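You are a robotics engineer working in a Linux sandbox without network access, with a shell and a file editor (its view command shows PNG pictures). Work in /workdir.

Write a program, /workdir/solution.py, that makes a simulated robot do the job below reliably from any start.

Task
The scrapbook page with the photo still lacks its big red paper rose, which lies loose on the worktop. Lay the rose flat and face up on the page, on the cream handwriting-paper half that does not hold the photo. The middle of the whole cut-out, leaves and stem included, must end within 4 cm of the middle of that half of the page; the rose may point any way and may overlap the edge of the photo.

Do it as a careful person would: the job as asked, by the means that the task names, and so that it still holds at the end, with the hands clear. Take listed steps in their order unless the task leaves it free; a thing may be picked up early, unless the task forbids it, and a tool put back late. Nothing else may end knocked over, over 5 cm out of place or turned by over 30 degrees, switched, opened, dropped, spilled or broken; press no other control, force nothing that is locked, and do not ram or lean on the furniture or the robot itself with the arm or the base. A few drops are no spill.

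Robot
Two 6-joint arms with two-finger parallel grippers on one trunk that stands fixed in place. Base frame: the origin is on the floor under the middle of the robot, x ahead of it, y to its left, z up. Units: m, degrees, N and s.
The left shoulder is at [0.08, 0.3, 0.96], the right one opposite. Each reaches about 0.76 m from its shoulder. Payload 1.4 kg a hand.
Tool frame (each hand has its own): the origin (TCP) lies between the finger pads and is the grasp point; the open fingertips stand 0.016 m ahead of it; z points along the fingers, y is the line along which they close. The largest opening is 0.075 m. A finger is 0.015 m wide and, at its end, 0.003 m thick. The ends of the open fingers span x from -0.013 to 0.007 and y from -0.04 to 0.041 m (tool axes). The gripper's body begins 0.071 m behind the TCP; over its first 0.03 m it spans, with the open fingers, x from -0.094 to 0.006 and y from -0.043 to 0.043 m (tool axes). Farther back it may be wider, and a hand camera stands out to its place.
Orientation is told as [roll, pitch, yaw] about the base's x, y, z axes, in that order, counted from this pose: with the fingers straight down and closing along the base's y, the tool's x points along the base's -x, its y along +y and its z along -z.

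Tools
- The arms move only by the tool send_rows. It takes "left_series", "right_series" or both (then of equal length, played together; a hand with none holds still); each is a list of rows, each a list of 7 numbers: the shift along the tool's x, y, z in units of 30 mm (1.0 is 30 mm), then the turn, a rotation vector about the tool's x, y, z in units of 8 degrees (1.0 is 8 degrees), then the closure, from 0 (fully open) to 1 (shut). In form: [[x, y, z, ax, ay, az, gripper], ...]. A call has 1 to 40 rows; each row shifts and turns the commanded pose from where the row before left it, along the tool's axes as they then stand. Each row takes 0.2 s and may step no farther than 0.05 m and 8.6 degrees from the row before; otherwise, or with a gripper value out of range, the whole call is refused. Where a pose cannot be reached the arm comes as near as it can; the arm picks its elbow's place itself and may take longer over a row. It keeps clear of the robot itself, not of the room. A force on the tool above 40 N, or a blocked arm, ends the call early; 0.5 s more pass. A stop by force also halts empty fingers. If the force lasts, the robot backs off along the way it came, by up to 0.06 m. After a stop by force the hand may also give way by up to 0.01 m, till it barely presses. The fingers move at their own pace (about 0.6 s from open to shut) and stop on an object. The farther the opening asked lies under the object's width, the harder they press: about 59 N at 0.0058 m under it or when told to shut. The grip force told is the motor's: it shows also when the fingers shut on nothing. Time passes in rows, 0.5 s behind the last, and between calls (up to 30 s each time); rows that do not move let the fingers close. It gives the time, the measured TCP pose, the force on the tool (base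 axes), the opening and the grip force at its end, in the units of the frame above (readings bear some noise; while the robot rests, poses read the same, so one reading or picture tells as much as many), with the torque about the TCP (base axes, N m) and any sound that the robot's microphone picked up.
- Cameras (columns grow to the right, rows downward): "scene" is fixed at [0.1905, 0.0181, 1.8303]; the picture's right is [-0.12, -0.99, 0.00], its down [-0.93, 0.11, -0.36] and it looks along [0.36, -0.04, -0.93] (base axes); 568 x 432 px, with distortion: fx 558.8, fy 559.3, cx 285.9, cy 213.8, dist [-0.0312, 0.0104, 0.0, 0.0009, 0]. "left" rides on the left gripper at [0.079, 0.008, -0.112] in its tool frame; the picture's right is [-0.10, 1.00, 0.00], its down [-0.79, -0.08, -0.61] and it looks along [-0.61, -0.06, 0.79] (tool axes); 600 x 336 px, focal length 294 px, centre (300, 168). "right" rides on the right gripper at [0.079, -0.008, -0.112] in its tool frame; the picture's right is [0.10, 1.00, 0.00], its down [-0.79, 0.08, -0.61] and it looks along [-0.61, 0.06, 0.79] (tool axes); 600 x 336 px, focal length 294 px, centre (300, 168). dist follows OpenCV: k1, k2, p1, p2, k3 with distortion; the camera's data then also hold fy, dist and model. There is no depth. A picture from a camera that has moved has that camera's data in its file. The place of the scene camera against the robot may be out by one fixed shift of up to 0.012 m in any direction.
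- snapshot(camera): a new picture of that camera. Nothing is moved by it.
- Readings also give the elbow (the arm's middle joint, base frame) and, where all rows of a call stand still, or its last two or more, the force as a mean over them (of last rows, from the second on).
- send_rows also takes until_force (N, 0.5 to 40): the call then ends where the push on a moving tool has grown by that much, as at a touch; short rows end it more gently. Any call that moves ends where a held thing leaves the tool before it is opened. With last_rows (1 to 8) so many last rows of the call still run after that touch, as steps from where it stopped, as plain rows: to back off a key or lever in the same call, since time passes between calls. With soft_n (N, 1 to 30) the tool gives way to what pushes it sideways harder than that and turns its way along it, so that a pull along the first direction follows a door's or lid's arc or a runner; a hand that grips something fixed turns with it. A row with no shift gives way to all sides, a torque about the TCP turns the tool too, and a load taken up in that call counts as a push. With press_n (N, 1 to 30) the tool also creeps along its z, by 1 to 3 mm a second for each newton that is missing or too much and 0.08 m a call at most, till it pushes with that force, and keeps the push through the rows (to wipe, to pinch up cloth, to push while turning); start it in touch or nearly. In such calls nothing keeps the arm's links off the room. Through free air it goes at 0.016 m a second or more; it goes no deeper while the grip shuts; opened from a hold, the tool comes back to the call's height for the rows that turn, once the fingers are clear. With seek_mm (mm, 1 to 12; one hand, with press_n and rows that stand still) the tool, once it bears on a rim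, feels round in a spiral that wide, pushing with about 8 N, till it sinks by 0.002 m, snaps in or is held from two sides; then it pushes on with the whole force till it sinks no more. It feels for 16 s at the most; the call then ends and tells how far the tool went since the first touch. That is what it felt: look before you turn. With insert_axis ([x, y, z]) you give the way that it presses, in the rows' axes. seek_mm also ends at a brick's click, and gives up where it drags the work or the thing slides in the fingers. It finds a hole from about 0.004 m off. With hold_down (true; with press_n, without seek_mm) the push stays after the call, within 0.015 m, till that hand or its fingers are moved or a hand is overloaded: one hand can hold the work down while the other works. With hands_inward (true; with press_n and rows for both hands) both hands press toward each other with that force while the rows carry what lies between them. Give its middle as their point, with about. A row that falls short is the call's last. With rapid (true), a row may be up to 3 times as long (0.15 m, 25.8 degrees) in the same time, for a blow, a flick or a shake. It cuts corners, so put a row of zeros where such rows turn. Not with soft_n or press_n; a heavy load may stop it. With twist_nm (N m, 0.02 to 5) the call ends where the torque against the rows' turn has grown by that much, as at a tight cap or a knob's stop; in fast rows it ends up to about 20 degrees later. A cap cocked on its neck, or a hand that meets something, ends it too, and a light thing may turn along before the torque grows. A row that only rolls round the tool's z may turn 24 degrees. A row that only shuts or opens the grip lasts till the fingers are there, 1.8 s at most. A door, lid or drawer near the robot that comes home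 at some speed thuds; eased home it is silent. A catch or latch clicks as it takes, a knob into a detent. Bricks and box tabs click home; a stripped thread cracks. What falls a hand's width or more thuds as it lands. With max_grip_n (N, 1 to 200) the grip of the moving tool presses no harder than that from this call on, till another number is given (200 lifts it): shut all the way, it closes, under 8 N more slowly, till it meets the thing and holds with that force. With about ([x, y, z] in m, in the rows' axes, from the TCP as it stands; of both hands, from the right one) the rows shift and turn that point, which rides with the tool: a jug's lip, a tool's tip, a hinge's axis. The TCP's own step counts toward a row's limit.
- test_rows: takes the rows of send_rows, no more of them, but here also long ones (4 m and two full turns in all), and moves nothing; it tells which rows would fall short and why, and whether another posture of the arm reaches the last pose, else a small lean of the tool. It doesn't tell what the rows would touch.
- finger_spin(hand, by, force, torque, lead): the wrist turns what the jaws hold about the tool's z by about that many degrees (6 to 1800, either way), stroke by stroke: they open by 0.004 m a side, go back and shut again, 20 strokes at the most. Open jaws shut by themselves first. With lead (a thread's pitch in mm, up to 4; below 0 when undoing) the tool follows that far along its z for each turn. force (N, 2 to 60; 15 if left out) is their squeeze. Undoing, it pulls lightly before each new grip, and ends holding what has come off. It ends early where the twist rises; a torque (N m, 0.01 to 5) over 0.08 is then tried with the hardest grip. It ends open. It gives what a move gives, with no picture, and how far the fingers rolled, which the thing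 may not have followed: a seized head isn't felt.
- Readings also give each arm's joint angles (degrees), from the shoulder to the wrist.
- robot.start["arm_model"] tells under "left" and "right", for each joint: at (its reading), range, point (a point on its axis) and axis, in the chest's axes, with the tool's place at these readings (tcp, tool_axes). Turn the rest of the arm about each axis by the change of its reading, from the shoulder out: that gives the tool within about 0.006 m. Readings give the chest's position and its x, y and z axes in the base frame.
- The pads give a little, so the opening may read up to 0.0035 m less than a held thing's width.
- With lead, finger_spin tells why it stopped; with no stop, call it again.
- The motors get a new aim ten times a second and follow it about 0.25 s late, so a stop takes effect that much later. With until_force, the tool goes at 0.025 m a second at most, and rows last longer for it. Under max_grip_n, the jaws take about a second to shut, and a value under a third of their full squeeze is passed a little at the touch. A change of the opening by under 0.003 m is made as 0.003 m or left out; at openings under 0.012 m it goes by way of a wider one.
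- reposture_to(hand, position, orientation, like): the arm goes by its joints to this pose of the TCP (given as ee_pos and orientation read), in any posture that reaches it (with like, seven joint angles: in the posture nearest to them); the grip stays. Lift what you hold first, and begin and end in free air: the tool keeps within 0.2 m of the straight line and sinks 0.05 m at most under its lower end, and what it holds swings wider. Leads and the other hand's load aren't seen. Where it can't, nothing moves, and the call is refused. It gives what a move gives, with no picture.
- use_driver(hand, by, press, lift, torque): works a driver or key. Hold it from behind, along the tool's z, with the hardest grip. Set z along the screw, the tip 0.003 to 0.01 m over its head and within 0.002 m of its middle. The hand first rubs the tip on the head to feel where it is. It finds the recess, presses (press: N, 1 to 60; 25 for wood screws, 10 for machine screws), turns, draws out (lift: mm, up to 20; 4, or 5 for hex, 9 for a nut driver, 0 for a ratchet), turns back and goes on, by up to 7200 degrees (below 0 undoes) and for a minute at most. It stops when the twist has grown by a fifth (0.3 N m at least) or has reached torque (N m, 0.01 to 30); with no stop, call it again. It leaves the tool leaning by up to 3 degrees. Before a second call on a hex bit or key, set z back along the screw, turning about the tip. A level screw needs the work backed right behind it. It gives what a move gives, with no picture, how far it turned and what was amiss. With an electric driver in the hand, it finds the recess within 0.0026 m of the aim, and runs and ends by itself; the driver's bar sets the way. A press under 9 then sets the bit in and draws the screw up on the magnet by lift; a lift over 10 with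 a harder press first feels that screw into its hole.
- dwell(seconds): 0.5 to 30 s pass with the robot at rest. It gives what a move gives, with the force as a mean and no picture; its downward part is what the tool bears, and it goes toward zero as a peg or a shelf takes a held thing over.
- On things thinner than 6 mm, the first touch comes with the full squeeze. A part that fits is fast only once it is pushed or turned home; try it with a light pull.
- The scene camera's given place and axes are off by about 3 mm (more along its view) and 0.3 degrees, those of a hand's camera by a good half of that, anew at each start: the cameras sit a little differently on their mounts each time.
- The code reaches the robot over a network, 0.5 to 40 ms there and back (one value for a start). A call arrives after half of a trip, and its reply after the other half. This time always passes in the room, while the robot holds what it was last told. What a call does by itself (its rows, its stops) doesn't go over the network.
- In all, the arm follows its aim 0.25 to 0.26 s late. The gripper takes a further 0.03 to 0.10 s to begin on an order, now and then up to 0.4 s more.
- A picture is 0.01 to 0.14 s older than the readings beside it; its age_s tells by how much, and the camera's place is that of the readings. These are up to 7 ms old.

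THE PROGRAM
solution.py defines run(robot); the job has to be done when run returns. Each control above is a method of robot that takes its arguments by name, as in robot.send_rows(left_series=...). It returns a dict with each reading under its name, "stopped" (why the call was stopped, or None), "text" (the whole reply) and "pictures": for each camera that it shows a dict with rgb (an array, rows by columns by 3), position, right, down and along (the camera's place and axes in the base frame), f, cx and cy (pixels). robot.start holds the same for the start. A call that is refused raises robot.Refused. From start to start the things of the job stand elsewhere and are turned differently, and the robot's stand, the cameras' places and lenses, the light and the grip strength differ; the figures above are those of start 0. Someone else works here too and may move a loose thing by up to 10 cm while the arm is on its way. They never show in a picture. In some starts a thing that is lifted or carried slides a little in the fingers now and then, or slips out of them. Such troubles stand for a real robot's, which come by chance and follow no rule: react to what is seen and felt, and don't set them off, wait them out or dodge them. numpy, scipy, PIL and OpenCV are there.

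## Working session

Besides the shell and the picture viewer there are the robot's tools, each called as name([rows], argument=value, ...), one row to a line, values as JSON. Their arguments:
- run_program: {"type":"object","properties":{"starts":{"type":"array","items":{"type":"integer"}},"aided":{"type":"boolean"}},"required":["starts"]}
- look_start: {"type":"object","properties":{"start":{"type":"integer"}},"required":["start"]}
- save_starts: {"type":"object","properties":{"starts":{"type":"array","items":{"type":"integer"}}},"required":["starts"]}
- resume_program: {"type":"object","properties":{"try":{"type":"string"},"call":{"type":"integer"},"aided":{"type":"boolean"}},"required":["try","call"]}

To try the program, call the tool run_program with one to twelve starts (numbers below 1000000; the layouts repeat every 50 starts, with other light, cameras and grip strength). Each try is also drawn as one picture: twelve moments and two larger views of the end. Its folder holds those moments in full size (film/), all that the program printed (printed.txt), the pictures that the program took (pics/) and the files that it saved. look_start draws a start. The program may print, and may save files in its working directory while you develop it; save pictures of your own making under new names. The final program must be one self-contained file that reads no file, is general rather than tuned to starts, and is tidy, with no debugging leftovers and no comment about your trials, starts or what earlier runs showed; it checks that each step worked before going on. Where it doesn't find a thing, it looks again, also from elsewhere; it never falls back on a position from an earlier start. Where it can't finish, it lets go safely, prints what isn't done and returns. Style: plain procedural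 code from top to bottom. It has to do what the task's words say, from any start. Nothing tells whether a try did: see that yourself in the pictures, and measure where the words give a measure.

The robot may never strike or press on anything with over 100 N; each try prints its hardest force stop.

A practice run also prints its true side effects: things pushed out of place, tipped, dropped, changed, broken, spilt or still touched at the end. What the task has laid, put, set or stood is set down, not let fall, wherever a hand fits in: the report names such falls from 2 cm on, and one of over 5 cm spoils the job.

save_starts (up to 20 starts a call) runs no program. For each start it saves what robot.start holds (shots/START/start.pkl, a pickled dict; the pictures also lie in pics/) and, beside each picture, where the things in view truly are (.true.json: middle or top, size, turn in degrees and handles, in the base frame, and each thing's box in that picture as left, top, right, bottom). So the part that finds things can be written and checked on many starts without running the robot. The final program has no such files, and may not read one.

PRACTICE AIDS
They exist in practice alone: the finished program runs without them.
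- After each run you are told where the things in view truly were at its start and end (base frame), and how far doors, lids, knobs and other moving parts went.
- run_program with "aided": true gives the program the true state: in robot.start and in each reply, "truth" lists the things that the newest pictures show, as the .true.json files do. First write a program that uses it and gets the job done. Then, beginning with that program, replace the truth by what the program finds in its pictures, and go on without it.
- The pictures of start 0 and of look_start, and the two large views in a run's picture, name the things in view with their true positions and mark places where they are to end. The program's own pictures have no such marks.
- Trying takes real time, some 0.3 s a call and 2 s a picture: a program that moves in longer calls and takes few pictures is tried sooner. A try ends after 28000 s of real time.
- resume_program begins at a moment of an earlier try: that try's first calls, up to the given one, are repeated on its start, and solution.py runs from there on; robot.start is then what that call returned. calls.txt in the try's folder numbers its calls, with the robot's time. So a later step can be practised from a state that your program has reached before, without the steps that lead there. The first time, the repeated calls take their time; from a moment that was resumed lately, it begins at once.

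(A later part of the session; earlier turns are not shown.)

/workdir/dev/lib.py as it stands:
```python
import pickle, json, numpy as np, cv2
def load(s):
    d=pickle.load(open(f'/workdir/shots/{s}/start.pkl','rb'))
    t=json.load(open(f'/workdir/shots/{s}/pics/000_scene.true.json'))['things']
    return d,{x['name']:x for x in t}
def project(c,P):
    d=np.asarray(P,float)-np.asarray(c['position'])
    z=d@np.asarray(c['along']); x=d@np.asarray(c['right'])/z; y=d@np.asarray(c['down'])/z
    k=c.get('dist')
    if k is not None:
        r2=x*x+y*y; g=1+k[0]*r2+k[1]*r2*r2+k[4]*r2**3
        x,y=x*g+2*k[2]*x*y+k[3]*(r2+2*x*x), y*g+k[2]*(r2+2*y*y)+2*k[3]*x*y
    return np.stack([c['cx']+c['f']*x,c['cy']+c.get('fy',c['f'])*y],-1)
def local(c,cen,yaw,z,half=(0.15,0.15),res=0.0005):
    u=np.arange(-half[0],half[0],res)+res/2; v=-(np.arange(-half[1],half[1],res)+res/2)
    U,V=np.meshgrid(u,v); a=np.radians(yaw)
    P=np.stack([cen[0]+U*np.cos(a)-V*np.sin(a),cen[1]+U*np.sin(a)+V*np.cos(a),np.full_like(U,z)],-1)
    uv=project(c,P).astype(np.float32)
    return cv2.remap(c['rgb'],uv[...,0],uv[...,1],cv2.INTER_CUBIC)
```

View /workdir/dev/rose_avg.png

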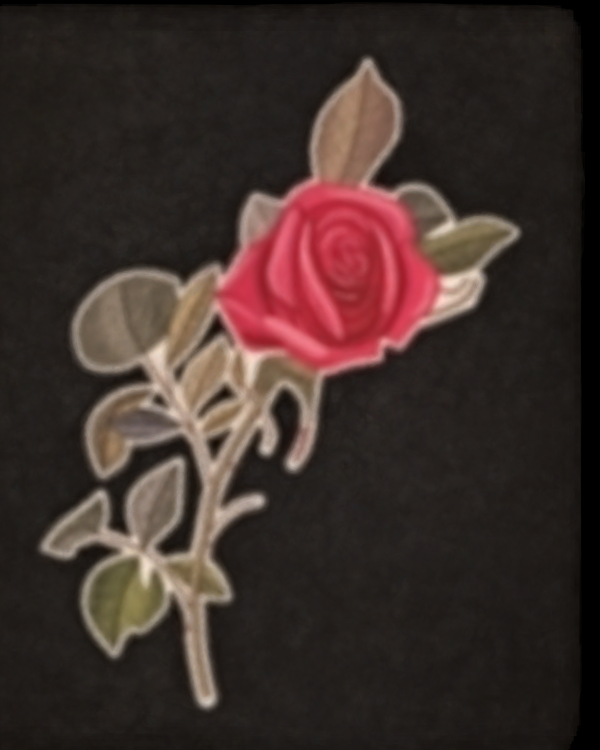

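View /workdir/dev/page_avg.png

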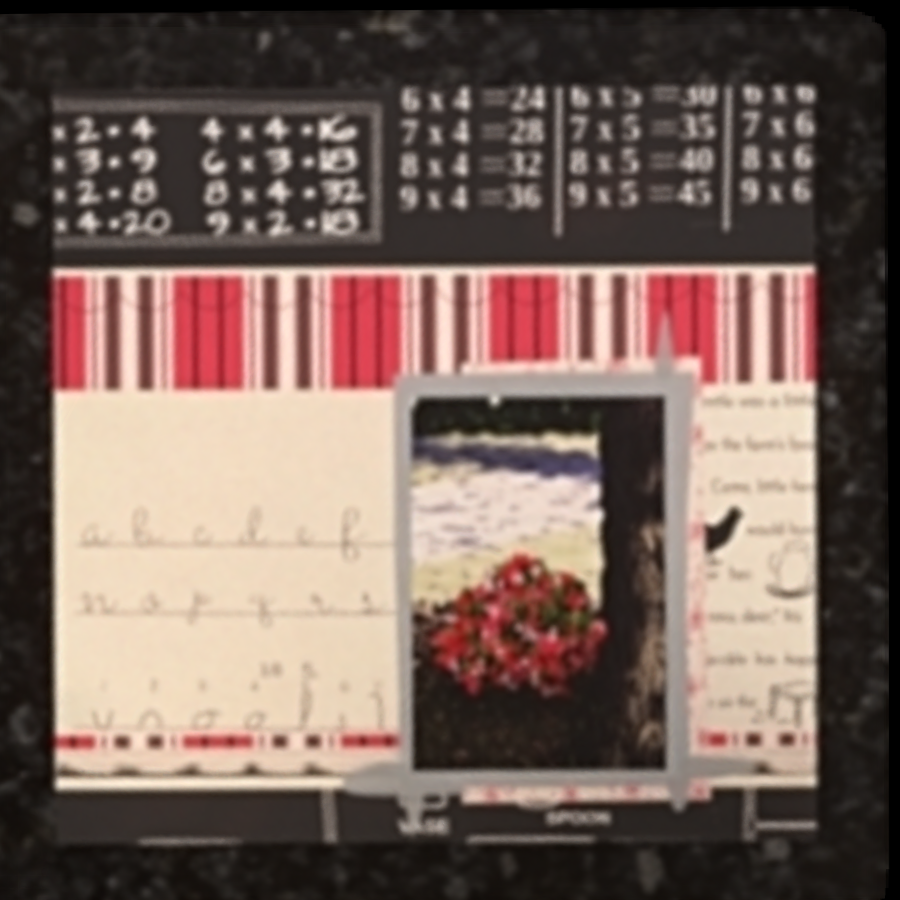

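```bash
cd /workdir/dev; cat > kin.py <<'E'
import numpy as np, cv2
from scipy.spatial.transform import Rotation as Rot
from scipy.optimize import least_squares
DOWN=np.diag([-1.,1.,-1.])
def rpy(r,p,y): return Rot.from_euler('xyz',[r,p,y],degrees=True).as_matrix()@DOWN
def to_rpy(R): return Rot.from_matrix(R@DOWN).as_euler('xyz',degrees=True)
def rv(v): return cv2.Rodrigues(np.asarray(v,float))[0]
def vr(R): return Rot.from_matrix(R).as_rotvec()
J=[0,1,3,4,5,6]
class Arm:
    def __init__(s,start,hand):
        m=start['arm_model'][hand]; s.m=m
        s.at=np.array(m['at'])[J]; s.rng=np.array(m['range'])[J]
        s.pt=np.array(m['point'])[J]+start['chest position']; s.ax=np.array(m['axis'])[J]
        s.ax/=np.linalg.norm(s.ax,axis=1)[:,None]
        s.p=np.array(m['tcp'])+start['chest position']; u,_,v=np.linalg.svd(np.array(m['tool_axes']).T); s.R=u@v
    def fk(s,q,jac=False):
        R=np.eye(3);t=np.zeros(3);A=[];P=[]
        for i in range(6):
            A.append(R@s.ax[i]);P.append(R@s.pt[i]+t)
            r=rv(s.ax[i]*np.radians(q[i]-s.at[i])); t=t+R@(s.pt[i]-r@s.pt[i]); R=R@r
        p=R@s.p+t
        if jac:
            A=np.array(A);P=np.array(P)
            return p,R@s.R,np.vstack([np.cross(A,p-P).T,A.T]),P
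        return p,R@s.R
    def ik(s,p,R,q0=None,margin=0):
        q=np.array(s.at if q0 is None else q0,float)
        for it in range(60):
            pp,RR,Jm,_=s.fk(q,True)
            e=np.r_[p-pp,0.2*vr(R@RR.T)]; Jm=Jm*np.array([1,1,1,.2,.2,.2])[:,None]
            if np.linalg.norm(e)<2e-4: break
            dq=np.degrees(np.linalg.solve(Jm.T@Jm+1e-4*np.eye(6),Jm.T@e))
            dq*=min(1,20/np.abs(dq).max())
            q=np.clip(q+dq,s.rng[:,0]+margin,s.rng[:,1]-margin)
        return q,np.linalg.norm(e)
E
cat > reach.py <<'E'
from lib import *; from kin import *
d,g=load(0); a=Arm(d,'right')
for z in (0.916,1.0):
  print('z',z)
  for roll in (0,45,90,110):
    out=[]
    for tilt in (0,10,20,30,40,50,60,75,90):
        R=rpy(0,-tilt,0)@rv([0,0,np.radians(roll)])
        ok=[x for x in np.arange(0.2,0.9,0.01) if a.ik(np.array([x,-0.3,z]),R,None,2)[1]<5e-4]
        out.append(f'{tilt}:{min(ok):.2f}-{max(ok):.2f}' if ok else f'{tilt}:-')
    print(roll,*out)
E
python3 reach.py
```

```text
z 0.916
0 0:0.20-0.49 10:0.20-0.55 20:0.20-0.59 30:0.20-0.64 40:0.20-0.68 50:0.20-0.73 60:0.24-0.77 75:0.38-0.81 90:0.51-0.83
45 0:0.20-0.51 10:0.20-0.56 20:0.20-0.61 30:0.20-0.65 40:0.20-0.70 50:0.20-0.74 60:0.20-0.77 75:0.21-0.81 90:0.53-0.83
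90 0:0.20-0.54 10:0.20-0.59 20:0.20-0.64 30:0.20-0.68 40:0.20-0.73 50:0.20-0.76 60:0.20-0.79 75:0.20-0.82 90:0.20-0.83
110 0:0.20-0.55 10:0.20-0.61 20:0.20-0.66 30:0.20-0.70 40:0.20-0.74 50:0.20-0.77 60:0.20-0.80 75:0.20-0.83 90:0.20-0.83
z 1.0
0 0:0.20-0.40 10:0.20-0.48 20:0.20-0.55 30:0.20-0.60 40:0.20-0.65 50:0.20-0.69 60:0.20-0.74 75:0.26-0.79 90:0.37-0.83
45 0:0.20-0.41 10:0.20-0.50 20:0.20-0.56 30:0.20-0.61 40:0.20-0.66 50:0.20-0.71 60:0.20-0.75 75:0.22-0.80 90:0.38-0.83
90 0:0.21-0.44 10:0.20-0.53 20:0.20-0.60 30:0.20-0.65 40:0.20-0.69 50:0.20-0.74 60:0.21-0.77 75:0.22-0.81 90:0.40-0.83
110 0:0.23-0.45 10:0.20-0.55 20:0.20-0.62 30:0.20-0.66 40:0.20-0.71 50:0.21-0.75 60:0.22-0.78 75:0.23-0.82 90:0.41-0.83
```

```bash
cd /workdir/dev; cat > mv.py <<'E'
class Hand:
    def __init__(s,robot,hand):
        s.robot=robot;s.h=hand;s.arm=Arm(robot.start,hand);s.r=robot.start;s.g=0.0
        s.p,s.R=s.meas()
    def meas(s):
        return np.array(s.r[s.h+'_ee_pos'],float),rpy(*s.r[s.h+'_orientation'])
    def rows(s,p,R,step=0.03,turn=6,n=None):
        w=vr(s.R.T@R); n=n or max(1,int(np.ceil(max(np.linalg.norm(p-s.p)/step,np.degrees(np.linalg.norm(w))/turn))))
        d=(p-s.p)/n; out=[]
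        for i in range(n):
            Ri=s.R@rv(w*i/n)
            out.append([float(v) for v in (*(Ri.T@d/0.03),*(np.degrees(w)/n/8),s.g)])
        s.p,s.R=np.array(p,float),R
        return out
    def go(s,p,R=None,step=0.03,turn=6,hold=0,tag='',**kw):
        R=s.R if R is None else R
        rows=s.rows(np.array(p,float),R,step,turn)+[[0,0,0,0,0,0,s.g]]*hold
        for i in range(0,len(rows),40):
            s.r=s.robot.send_rows(**{s.h+'_series':rows[i:i+40]},**kw)
        m,Rm=s.meas()
        print(tag,'cmd',np.round(s.p,4),np.round(to_rpy(s.R),1),'meas',m,s.r[s.h+'_orientation'],'F',s.r[s.h+'_ft_force'],'w',s.r[s.h+'_width'],'stop',s.r['stopped'],'t',s.r['clock'],list(s.r.get('pictures',{})))
        return s.r
E
cat > ex1.py <<'E'
def run(robot):
    T={x['name']:x for x in robot.start['truth']}
    c=np.array(T['paper rose']['centre'])
    h=Hand(robot,'right')
    r=h.go(h.p+[0,0,0.12]); print(r['text'])
    h.go([0.36,c[1],1.0],rpy(0,0,0)); r=robot.snapshot(camera='right'); print(r['text'])
    h.go([0.40,c[1],0.96],rpy(0,0,0)); robot.snapshot(camera='right')
    h.go([0.40,c[1],0.96],rpy(0,-25,0)); robot.snapshot(camera='right')
    h.go([0.44,c[1],0.95],rpy(0,-40,0)); robot.snapshot(camera='right')
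    h.go([0.48,c[1]-0.05,0.95],rpy(0,-45,0)); robot.snapshot(camera='right')
    h.go([0.48,c[1]+0.06,0.95],rpy(0,-45,0)); robot.snapshot(camera='right')
    robot.snapshot(camera='scene')
E
cat kin.py mv.py ex1.py > ../solution.py
```

```text
(no output)
```

run_program(starts=[16], aided=true)

```text
start 16: the program ran to its end; ended at 10 s after 14 calls; force stops 0; side effects: none; picture: runs/004_start16/film.png
truly, at the start (base frame, m): paper rose middle [0.504, -0.274, 0.903], turned 34.0 degrees; scrapbook page middle [0.52, 0.05, 0.9], turned -90.0 degrees; park photo middle [0.472, 0.008, 0.901], turned -90.0 degrees; top right drawer unit drawer middle [0.577, -0.55, 0.779], slid to 0.0 (shut 0.0, open 0.475); foam square middle [0.633, 0.319, 0.901], turned -90.0 degrees; foam square middle [0.633, 0.331, 0.901], turned -90.0 degrees; foam square middle [0.645, 0.281, 0.901], turned -90.0 degrees; foam square middle [0.645, 0.294, 0.901], turned -90.0 degrees; foam square middle [0.645, 0.306, 0.901], turned -90.0 degrees; foam square middle [0.645, 0.319, 0.901], turned -90.0 degrees; top middle drawer unit drawer middle [0.577, 0.05, 0.779], slid to 0.0 (shut 0.0, open 0.475); foam square middle [0.645, 0.331, 0.901], turned -90.0 degrees; foam square middle [0.658, 0.257, 0.901], turned -90.0 degrees; foam square middle [0.658, 0.269, 0.901], turned -90.0 degrees; foam square middle [0.658, 0.281, 0.901], turned -90.0 degrees; foam square middle [0.658, 0.294, 0.901], turned -90.0 degrees
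truly, at the end (base frame, m): paper rose middle [0.475, -0.338, 0.903], turned 35.0 degrees; scrapbook page middle [0.52, 0.05, 0.9], turned -90.0 degrees; park photo middle [0.472, 0.008, 0.901], turned -90.0 degrees; top middle drawer unit drawer middle [0.577, 0.05, 0.779], slid to 0.0 (shut 0.0, open 0.475); foam square middle [0.633, 0.319, 0.901], turned -90.0 degrees; foam square middle [0.633, 0.331, 0.901], turned -90.0 degrees; foam square middle [0.645, 0.281, 0.901], turned -90.0 degrees; foam square middle [0.645, 0.294, 0.901], turned -90.0 degrees; foam square middle [0.645, 0.306, 0.901], turned -90.0 degrees; foam square middle [0.645, 0.319, 0.901], turned -90.0 degrees; foam square middle [0.645, 0.331, 0.901], turned -90.0 degrees; foam square middle [0.658, 0.257, 0.901], turned -90.0 degrees; foam square middle [0.658, 0.269, 0.901], turned -90.0 degrees; foam square middle [0.658, 0.281, 0.901], turned -90.0 degrees; foam square middle [0.658, 0.294, 0.901], turned -90.0 degrees; foam square middle [0.658, 0.306, 0.901], turned -90.0 degrees
truly, parts that move: top right drawer unit drawer slides from 0 (shut) to 475 (open) mm: 0 at the start, 0 to 0 on the way, 0 at the end; top middle drawer unit drawer slides from 0 (shut) to 475 (open) mm: 0 at the start, 0 to 0 on the way, 0 at the end
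 cmd [ 0.2956 -0.5587  1.0069] [-0.5  0.3 -0.2] meas [ 0.2947 -0.5571  1.0057] [-0.4, 0.4, -0.2] F [-6.3, 6.4, -4.6] w 0.0749 stop None t 1.4 []
clock: 1.4
left_ee_pos: [0.2992, 0.2464, 0.8846]
left_orientation: [0.3, -0.1, 0.1]
left_ft_force: [0.4, 0.2, 0.2]
left_torque: [-0.01, 0.02, -0.02]
left_width: 0.0749
left_gripper_force: 0.1
left_joint angles: [10.9, 7.6, 0.0, 118.7, 53.7, 90.3, 11.0]
left_elbow: [0.1139, 0.2901, 1.2222]
right_ee_pos: [0.2947, -0.5571, 1.0057]
right_orientation: [-0.4, 0.4, -0.2]
right_ft_force: [-6.3, 6.4, -4.6]
right_torque: [-0.01, -0.06, -0.06]
right_width: 0.0749
right_gripper_force: 0.0
right_joint angles: [-42.5, 25.0, 0.0, 68.2, 86.8, 90.6, -42.2]
right_elbow: [0.157, -0.389, 1.1988]
right joints allow a turn about the tool's z of: [30.0, -70.0]
chest position: [-0.0002, -0.0001, 0.9599]
chest axes: [[1.0, 0.0, 0.0], [0.0, 1.0, 0.0], [0.0, 0.0, 1.0]]
 cmd [ 0.36  -0.274  1.   ] [0. 0. 0.] meas [ 0.3589 -0.2737  1.0009] [0.4, -0.2, 0.3] F [-5.1, -0.8, -4.3] w 0.0749 stop None t 3.9 []
taken
 cmd [ 0.4   -0.274  0.96 ] [0. 0. 0.] meas [ 0.397  -0.2724  0.9621] [0.4, 0.1, 0.1] F [-1.4, 0.6, 1.0] w 0.0749 stop None t 4.9 []
 cmd [ 0.4   -0.274  0.96 ] [  0. -25.   0.] meas [ 0.4002 -0.2745  0.9588] [0.2, -24.7, -0.1] F [4.5, -0.6, 2.7] w 0.0749 stop None t 6.5 []
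 cmd [ 0.44  -0.274  0.95 ] [  0. -40.   0.] meas [ 0.4402 -0.2739  0.948 ] [0.3, -39.4, -0.6] F [1.2, -0.8, 0.5] w 0.0749 stop None t 7.7 []
 cmd [ 0.48  -0.324  0.95 ] [  0. -45.   0.] meas [ 0.4758 -0.3234  0.9489] [0.3, -44.4, -0.6] F [-6.9, 1.6, -2.1] w 0.0749 stop None t 8.9 []
 cmd [ 0.48  -0.214  0.95 ] [  0. -45.   0.] meas [ 0.4775 -0.2136  0.9509] [0.5, -45.2, -0.1] F [-6.1, -2.5, -2.2] w 0.0749 stop None t 10.3 []
```

```bash
cd /workdir/runs/004_start16; ls . pics; cat calls.txt; python3 -c "
import cv2,glob,numpy as np
f=sorted(glob.glob('pics/*right.png'))[-6:]
print(f)
im=[cv2.resize(cv2.imread(x),None,fx=1.5,fy=1.5,interpolation=cv2.INTER_CUBIC) for x in f]
cv2.imwrite('/workdir/dev/v.png',np.vstack([np.hstack(im[i:i+2]) for i in (0,2,4)]))"
```

```text
.:
calls.txt
film
film.png
pics
printed.txt
solution.py

pics:
000_left.json
000_left.png
000_right.json
000_right.png
000_scene.json
000_scene.png
003_right.json
003_right.png
005_right.json
005_right.png
008_right.json
008_right.png
010_right.json
010_right.png
012_right.json
012_right.png
014_right.json
014_right.png
015_scene.json
015_scene.png
1 1.4 s send_rows
2 3.9 s send_rows
3 4.0 s snapshot
4 4.9 s send_rows
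5 5.0 s snapshot
6 6.5 s send_rows
7 6.5 s snapshot
8 7.7 s send_rows
9 7.7 s snapshot
10 8.9 s send_rows
11 8.9 s snapshot
12 10.3 s send_rows
13 10.3 s snapshot
14 10.4 s snapshot
['pics/003_right.png', 'pics/005_right.png', 'pics/008_right.png', 'pics/010_right.png', 'pics/012_right.png', 'pics/014_right.png']
```

View /workdir/dev/v.png

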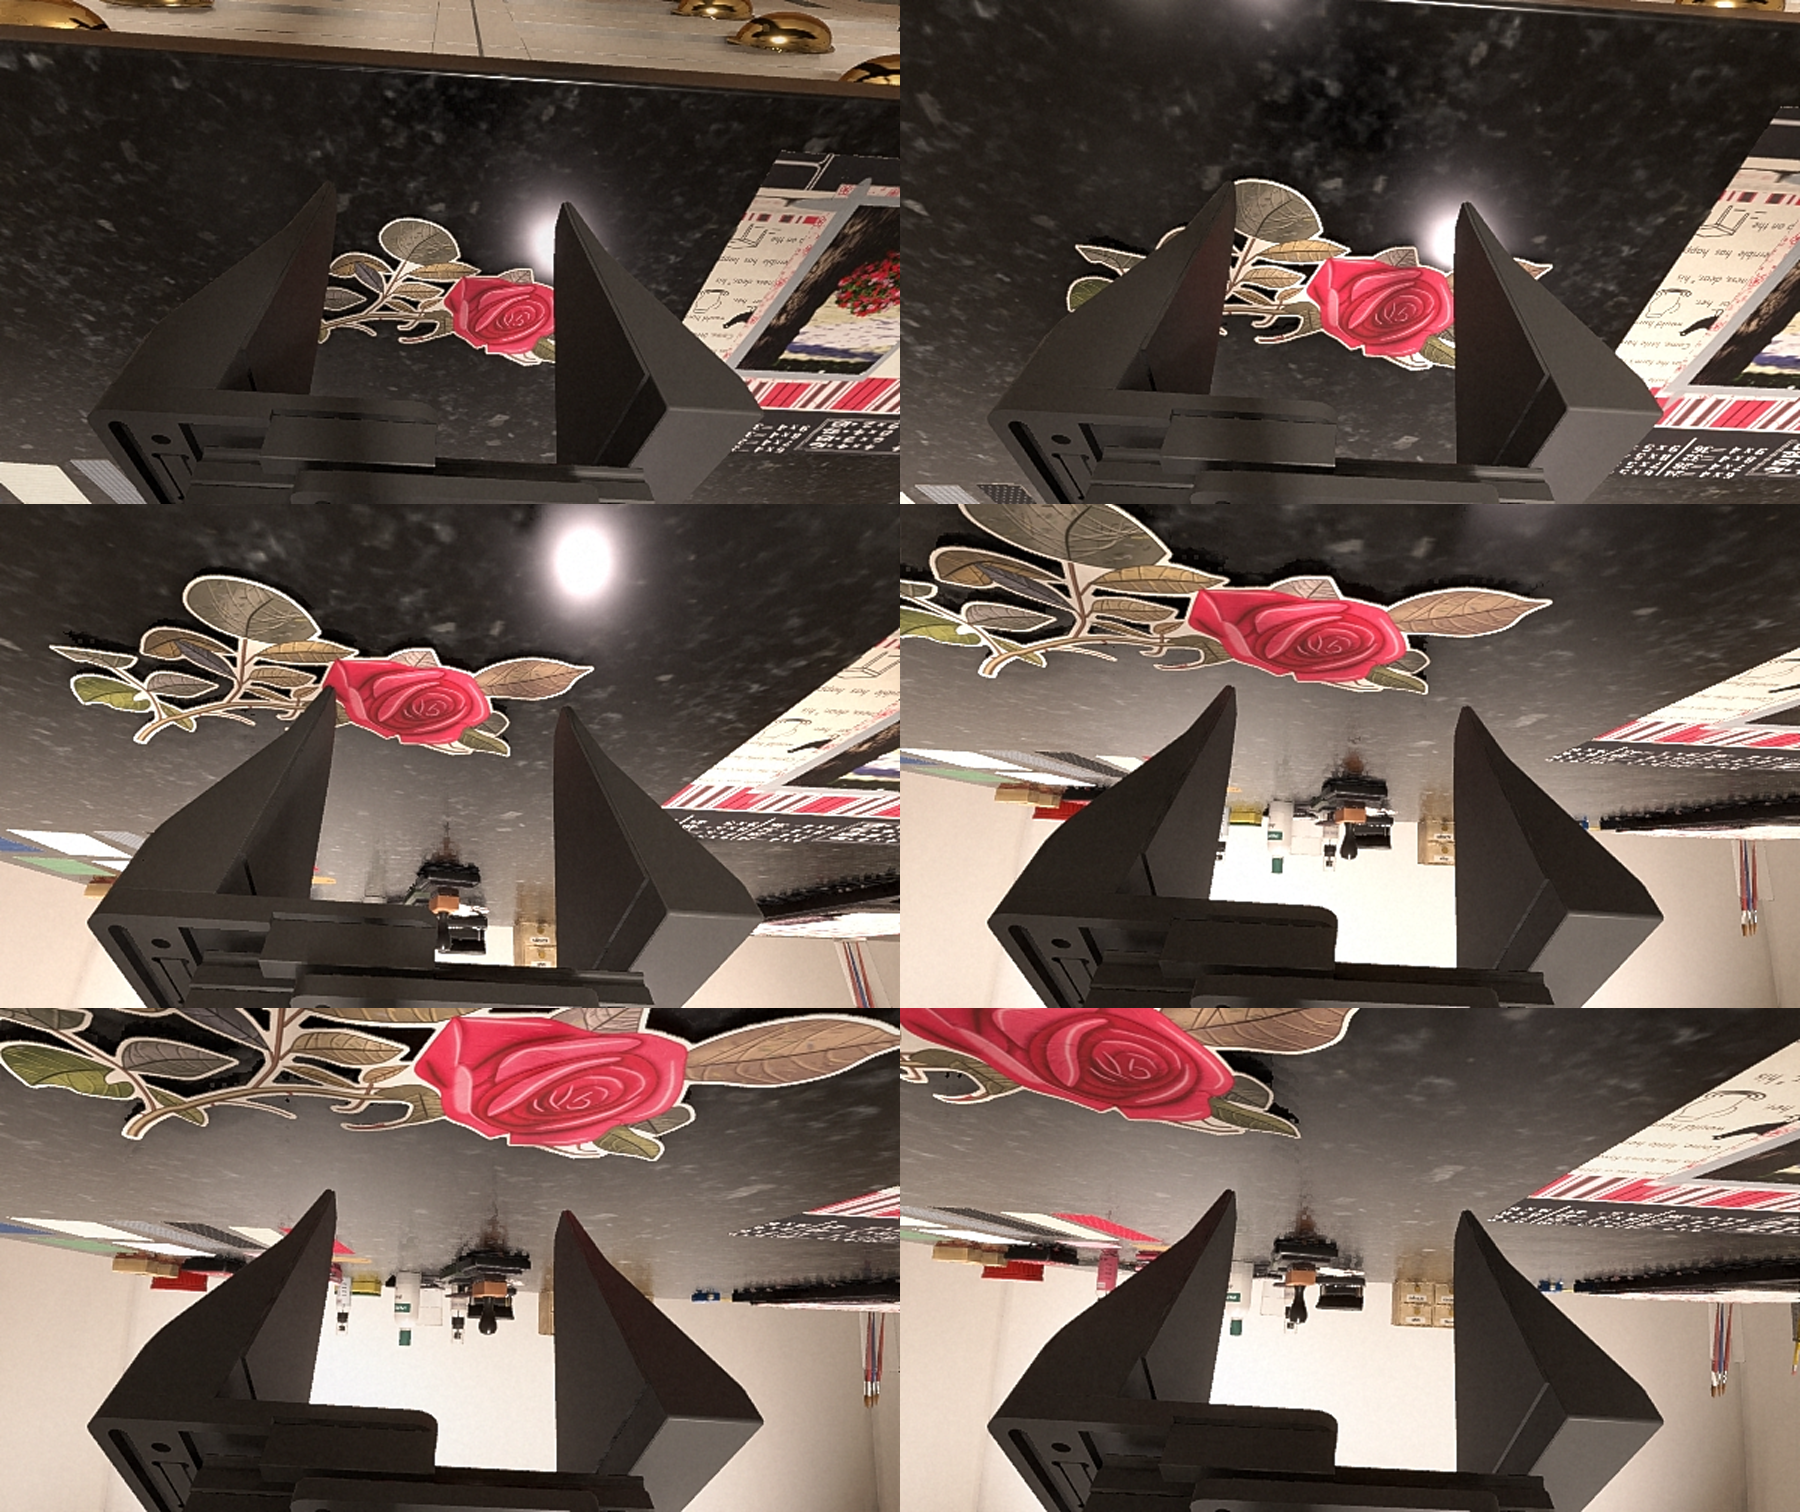

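View /workdir/runs/004_start16/film.png

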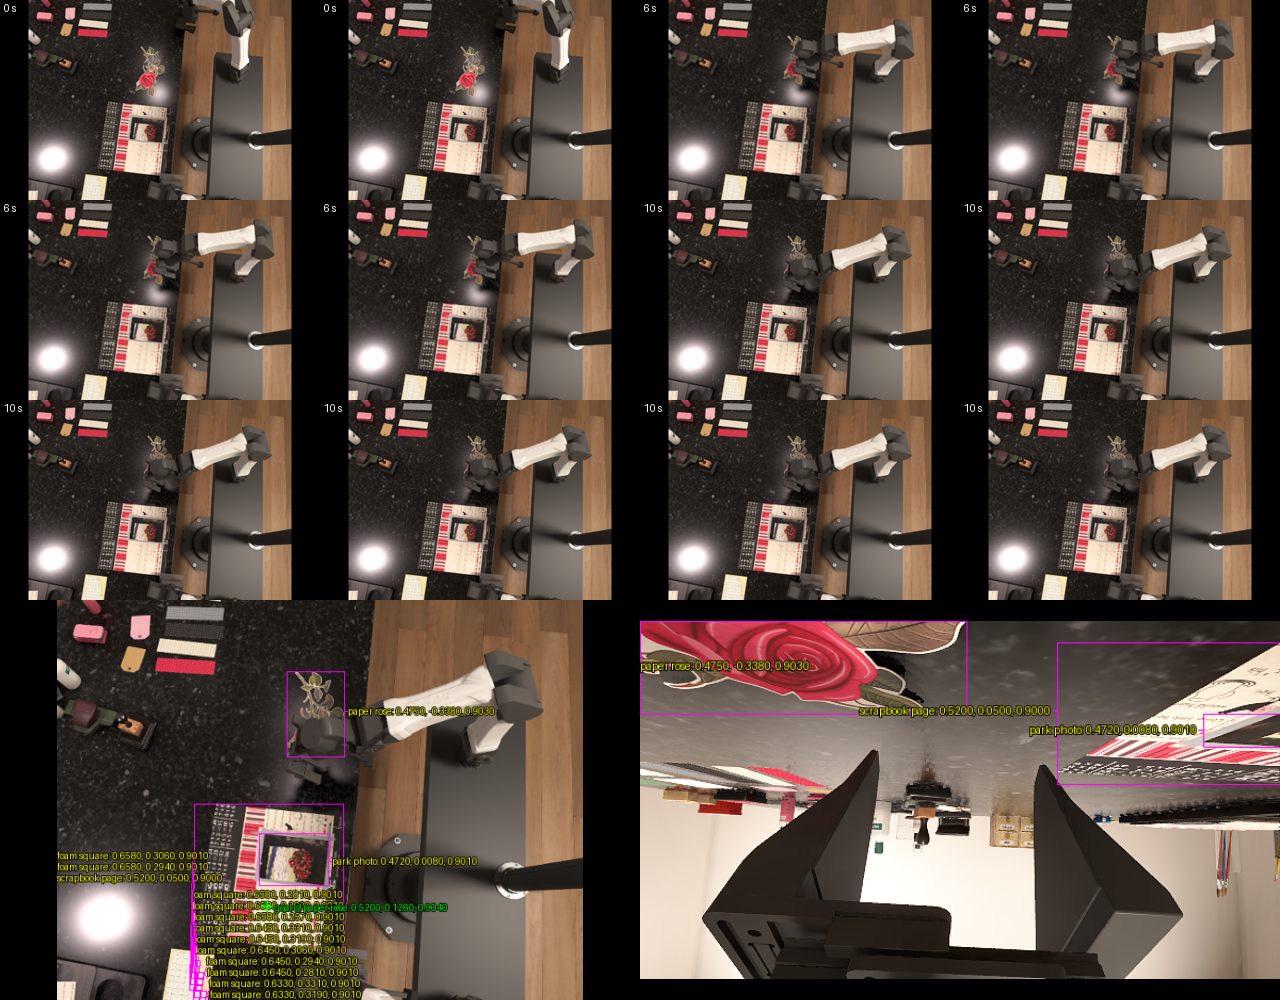

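```bash
cd /workdir/dev; cat > ex1.py <<'E'
def snap(robot,cam='right'):
    r=robot.snapshot(camera=cam)
    print('   truth',[(x['centre'],x['yaw'],x.get('tilt')) for x in r.get('truth',[]) if x['name']=='paper rose'])
    return r
def run(robot):
    T={x['name']:x for x in robot.start['truth']}
    c=np.array(T['paper rose']['centre'])
    h=Hand(robot,'right')
    r=h.go(h.p+[0,0,0.12]); snap(robot,'scene')
    h.go([0.36,c[1],1.0],rpy(0,0,0)); snap(robot)
    h.go([0.42,c[1],0.98],rpy(0,-55,0)); r=snap(robot)
    c=[np.array(x['centre']) for x in r['truth'] if x['name']=='paper rose'][0]
    for dy in (-0.07,0.05):
      for z in (0.945,0.93,0.92):
        h.go([0.45,c[1]+dy,z],rpy(0,-62,0)); snap(robot)
      h.go([0.45,c[1]+dy,0.95],rpy(0,-62,0))
E
cat kin.py mv.py ex1.py > ../solution.py
```

```text
(no output)
```

run_program(starts=[16], aided=true)

```text
start 16: the program ran to its end; ended at 14 s after 20 calls; force stops 0; side effects: none; picture: runs/005_start16/film.png
truly, at the start (base frame, m): paper rose middle [0.504, -0.274, 0.903], turned 34.0 degrees; scrapbook page middle [0.52, 0.05, 0.9], turned -90.0 degrees; park photo middle [0.472, 0.008, 0.901], turned -90.0 degrees; top right drawer unit drawer middle [0.577, -0.55, 0.779], slid to 0.0 (shut 0.0, open 0.475); foam square middle [0.633, 0.319, 0.901], turned -90.0 degrees; foam square middle [0.633, 0.331, 0.901], turned -90.0 degrees; foam square middle [0.645, 0.281, 0.901], turned -90.0 degrees; foam square middle [0.645, 0.294, 0.901], turned -90.0 degrees; foam square middle [0.645, 0.306, 0.901], turned -90.0 degrees; foam square middle [0.645, 0.319, 0.901], turned -90.0 degrees; top middle drawer unit drawer middle [0.577, 0.05, 0.779], slid to 0.0 (shut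 0.0, open 0.475); foam square middle [0.645, 0.331, 0.901], turned -90.0 degrees; foam square middle [0.658, 0.257, 0.901], turned -90.0 degrees; foam square middle [0.658, 0.269, 0.901], turned -90.0 degrees; foam square middle [0.658, 0.281, 0.901], turned -90.0 degrees; foam square middle [0.658, 0.294, 0.901], turned -90.0 degrees
truly, at the end (base frame, m): paper rose middle [0.504, -0.274, 0.903], turned 34.0 degrees; scrapbook page middle [0.52, 0.05, 0.9], turned -90.0 degrees; park photo middle [0.472, 0.008, 0.901], turned -90.0 degrees; foam square middle [0.633, 0.319, 0.901], turned -90.0 degrees; foam square middle [0.633, 0.331, 0.901], turned -90.0 degrees; top middle drawer unit drawer middle [0.577, 0.05, 0.779], slid to 0.0 (shut 0.0, open 0.475); foam square middle [0.645, 0.281, 0.901], turned -90.0 degrees; foam square middle [0.645, 0.294, 0.901], turned -90.0 degrees; foam square middle [0.645, 0.306, 0.901], turned -90.0 degrees; foam square middle [0.645, 0.319, 0.901], turned -90.0 degrees; foam square middle [0.645, 0.331, 0.901], turned -90.0 degrees; foam square middle [0.658, 0.257, 0.901], turned -90.0 degrees; foam square middle [0.658, 0.269, 0.901], turned -90.0 degrees; foam square middle [0.658, 0.281, 0.901], turned -90.0 degrees; foam square middle [0.658, 0.294, 0.901], turned -90.0 degrees; foam square middle [0.658, 0.306, 0.901], turned -90.0 degrees
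truly, parts that move: top right drawer unit drawer slides from 0 (shut) to 475 (open) mm: 0 at the start, 0 to 0 on the way, 0 at the end; top middle drawer unit drawer slides from 0 (shut) to 475 (open) mm: 0 at the start, 0 to 0 on the way, 0 at the end
 cmd [ 0.2956 -0.5587  1.0069] [-0.5  0.3 -0.2] meas [ 0.2943 -0.5569  1.0037] [-0.2, 0.5, -0.2] F [-6.0, 6.2, -4.7] w 0.0749 stop None t 1.4 []
   truth [([0.504, -0.274, 0.903], 34.0, 0)]
 cmd [ 0.36  -0.274  1.   ] [0. 0. 0.] meas [ 0.3587 -0.2742  1.0007] [0.4, -0.2, 0.3] F [-4.3, -0.5, -3.8] w 0.0749 stop None t 4.0 []
   truth [([0.504, -0.274, 0.903], 34.0, 0)]
 cmd [ 0.42  -0.274  0.98 ] [  0. -55.   0.] meas [ 0.4203 -0.2736  0.98  ] [0.7, -54.8, -0.9] F [5.2, 0.0, 2.7] w 0.0749 stop None t 6.5 []
   truth [([0.504, -0.274, 0.903], 34.0, 0)]
 cmd [ 0.45  -0.344  0.945] [  0. -62.   0.] meas [ 0.4511 -0.3433  0.9491] [-0.3, -62.3, 0.1] F [2.5, -0.9, 3.2] w 0.0749 stop None t 7.7 []
   truth [([0.504, -0.274, 0.903], 34.0, 0)]
 cmd [ 0.45  -0.344  0.93 ] [  0. -62.   0.] meas [ 0.4505 -0.3437  0.9325] [-0.3, -62.1, -0.1] F [0.0, 0.7, 2.4] w 0.0749 stop None t 8.5 []
   truth [([0.504, -0.274, 0.903], 34.0, 0)]
 cmd [ 0.45  -0.344  0.92 ] [  0. -62.   0.] meas [ 0.4509 -0.3439  0.9235] [-0.3, -62.3, 0.0] F [2.5, 0.5, 1.3] w 0.0749 stop None t 9.3 []
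   truth [([0.504, -0.274, 0.903], 34.0, 0)]
 cmd [ 0.45  -0.344  0.95 ] [  0. -62.   0.] meas [ 0.4486 -0.3435  0.945 ] [-0.1, -61.5, -0.3] F [-0.1, 0.9, -3.9] w 0.0749 stop None t 10.1 []
 cmd [ 0.45  -0.224  0.945] [  0. -62.   0.] meas [ 0.4467 -0.2254  0.9433] [-0.5, -61.6, 0.7] F [-3.2, -1.6, -1.0] w 0.0749 stop None t 11.7 []
   truth [([0.504, -0.274, 0.903], 34.0, 0)]
 cmd [ 0.45  -0.224  0.93 ] [  0. -62.   0.] meas [ 0.4513 -0.2238  0.9351] [0.0, -62.4, 0.3] F [-2.5, -0.5, 1.5] w 0.0749 stop None t 12.4 []
   truth [([0.504, -0.274, 0.903], 34.0, 0)]
 cmd [ 0.45  -0.224  0.92 ] [  0. -62.   0.] meas [ 0.4506 -0.2239  0.9239] [-0.1, -62.3, 0.4] F [-0.2, -0.4, 2.7] w 0.0749 stop None t 13.2 []
   truth [([0.504, -0.274, 0.903], 34.0, 0)]
 cmd [ 0.45  -0.224  0.95 ] [  0. -62.   0.] meas [ 0.4489 -0.2244  0.9454] [-0.6, -61.5, 0.8] F [0.4, -1.2, -3.1] w 0.0749 stop None t 14.1 []
```

```bash
cd /workdir/runs/005_start16; python3 -c "
import cv2,glob,numpy as np
f=sorted(glob.glob('pics/*right.png'))[-6:]
print(f)
im=[cv2.resize(cv2.imread(x)[::-1,::-1][220:336],None,fx=2.5,fy=2.5,interpolation=cv2.INTER_CUBIC) for x in f]
cv2.imwrite('/workdir/dev/v.png',np.vstack([im[i] for i in (0,1,2,4,5)]))"
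```

```text
['pics/009_right.png', 'pics/011_right.png', 'pics/013_right.png', 'pics/017_right.png', 'pics/019_right.png', 'pics/021_right.png']
```

View /workdir/dev/v.png

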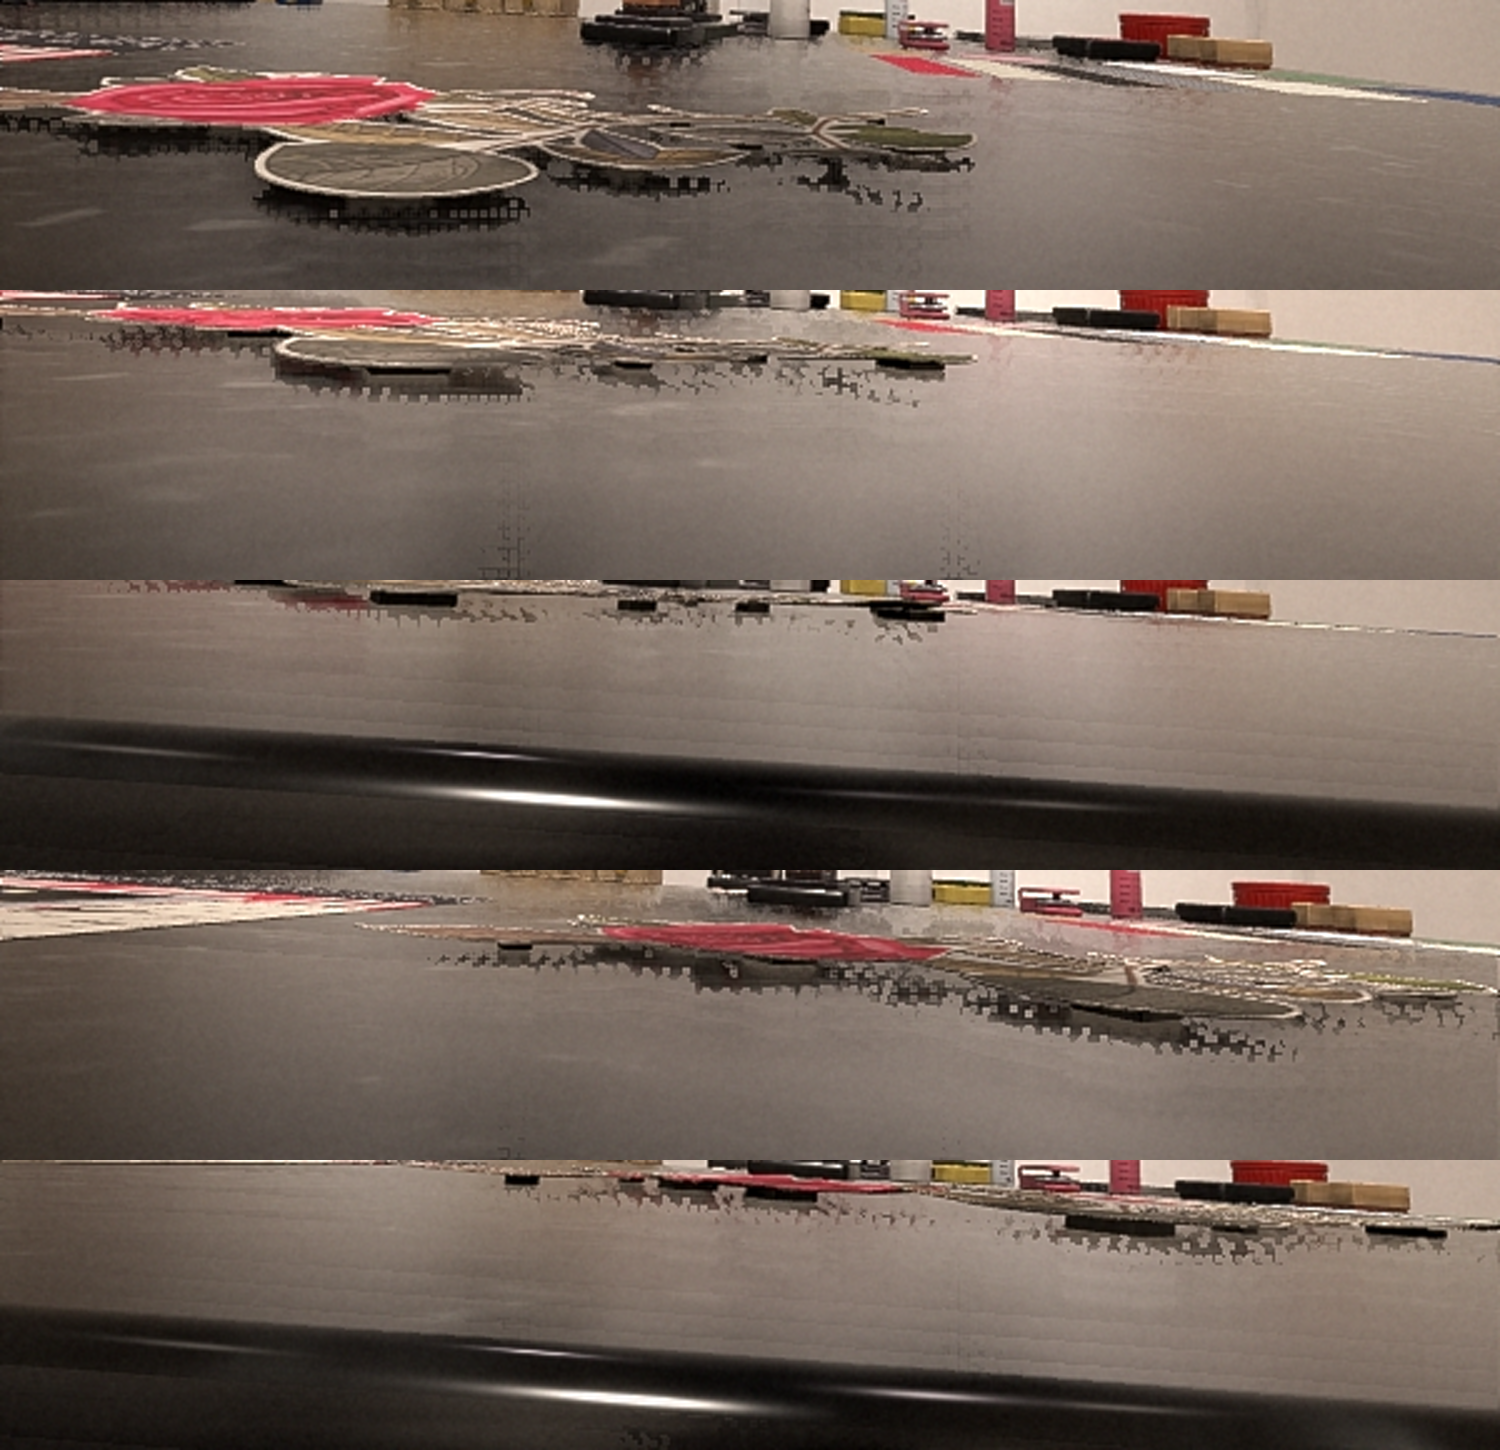

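```bash
cd /workdir/dev; cat > ex1.py <<'E'
def snap(robot,cam='right'):
    r=robot.snapshot(camera=cam)
    t=[x for x in r.get('truth',[]) if x['name']=='paper rose']
    print('   truth',[(x['centre'],x['yaw'],x.get('tilt'),x.get('foot_top_z')) for x in t])
    return t[0] if t else None
def grip_pose(t,uv,ang,tilt):
    a=np.radians(t['yaw']); c=np.array(t['centre'][:2])+np.array([[np.cos(a),-np.sin(a)],[np.sin(a),np.cos(a)]])@uv
    yaw=(t['yaw']+ang)%180-90
    R=rpy(0,-tilt,yaw)
    return np.array([*c,0.9])-0.016*R[:,2],R
def run(robot):
    h=Hand(robot,'right')
    t=[x for x in robot.start['truth'] if x['name']=='paper rose'][0]
    uv,ang,g=((0.001,0.027),-54,0.0) if abs(t['yaw']-140)<3 else ((0.031,0.101),-12,0.1) if t['yaw']>0 else ((-0.032,-0.111),8,0.5)
    h.go(h.p+[0,0,0.10]); h.g=g
    for dz in (0.06,0.03):
        p,R=grip_pose(t,uv,ang,20)
        h.go(p+[0,0,dz],R); t=snap(robot)
    p,R=grip_pose(t,uv,ang,20)
    for dz in (0.02,0.012,0.008,0.004,0.0,-0.004,-0.008):
        h.go(p+[0,0,dz],R,hold=2)
        if dz in (0.012,0.0,-0.008): snap(robot)
    h.g=1.0
    r=h.go(h.p,hold=10,max_grip_n=5); print(r['text']); snap(robot)
    for dz in (0.01,0.03,0.06):
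        r=h.go(p+[0,0,dz],step=0.005); snap(robot)
    print(r['text']); snap(robot,'scene')
    h.go(p+[0,0,0.002],step=0.01); snap(robot)
    h.g=g; h.go(h.p,hold=4)
    h.go(p+[0,0,0.06]); snap(robot)
E
cat kin.py mv.py ex1.py > ../solution.py
```

```text
(no output)
```

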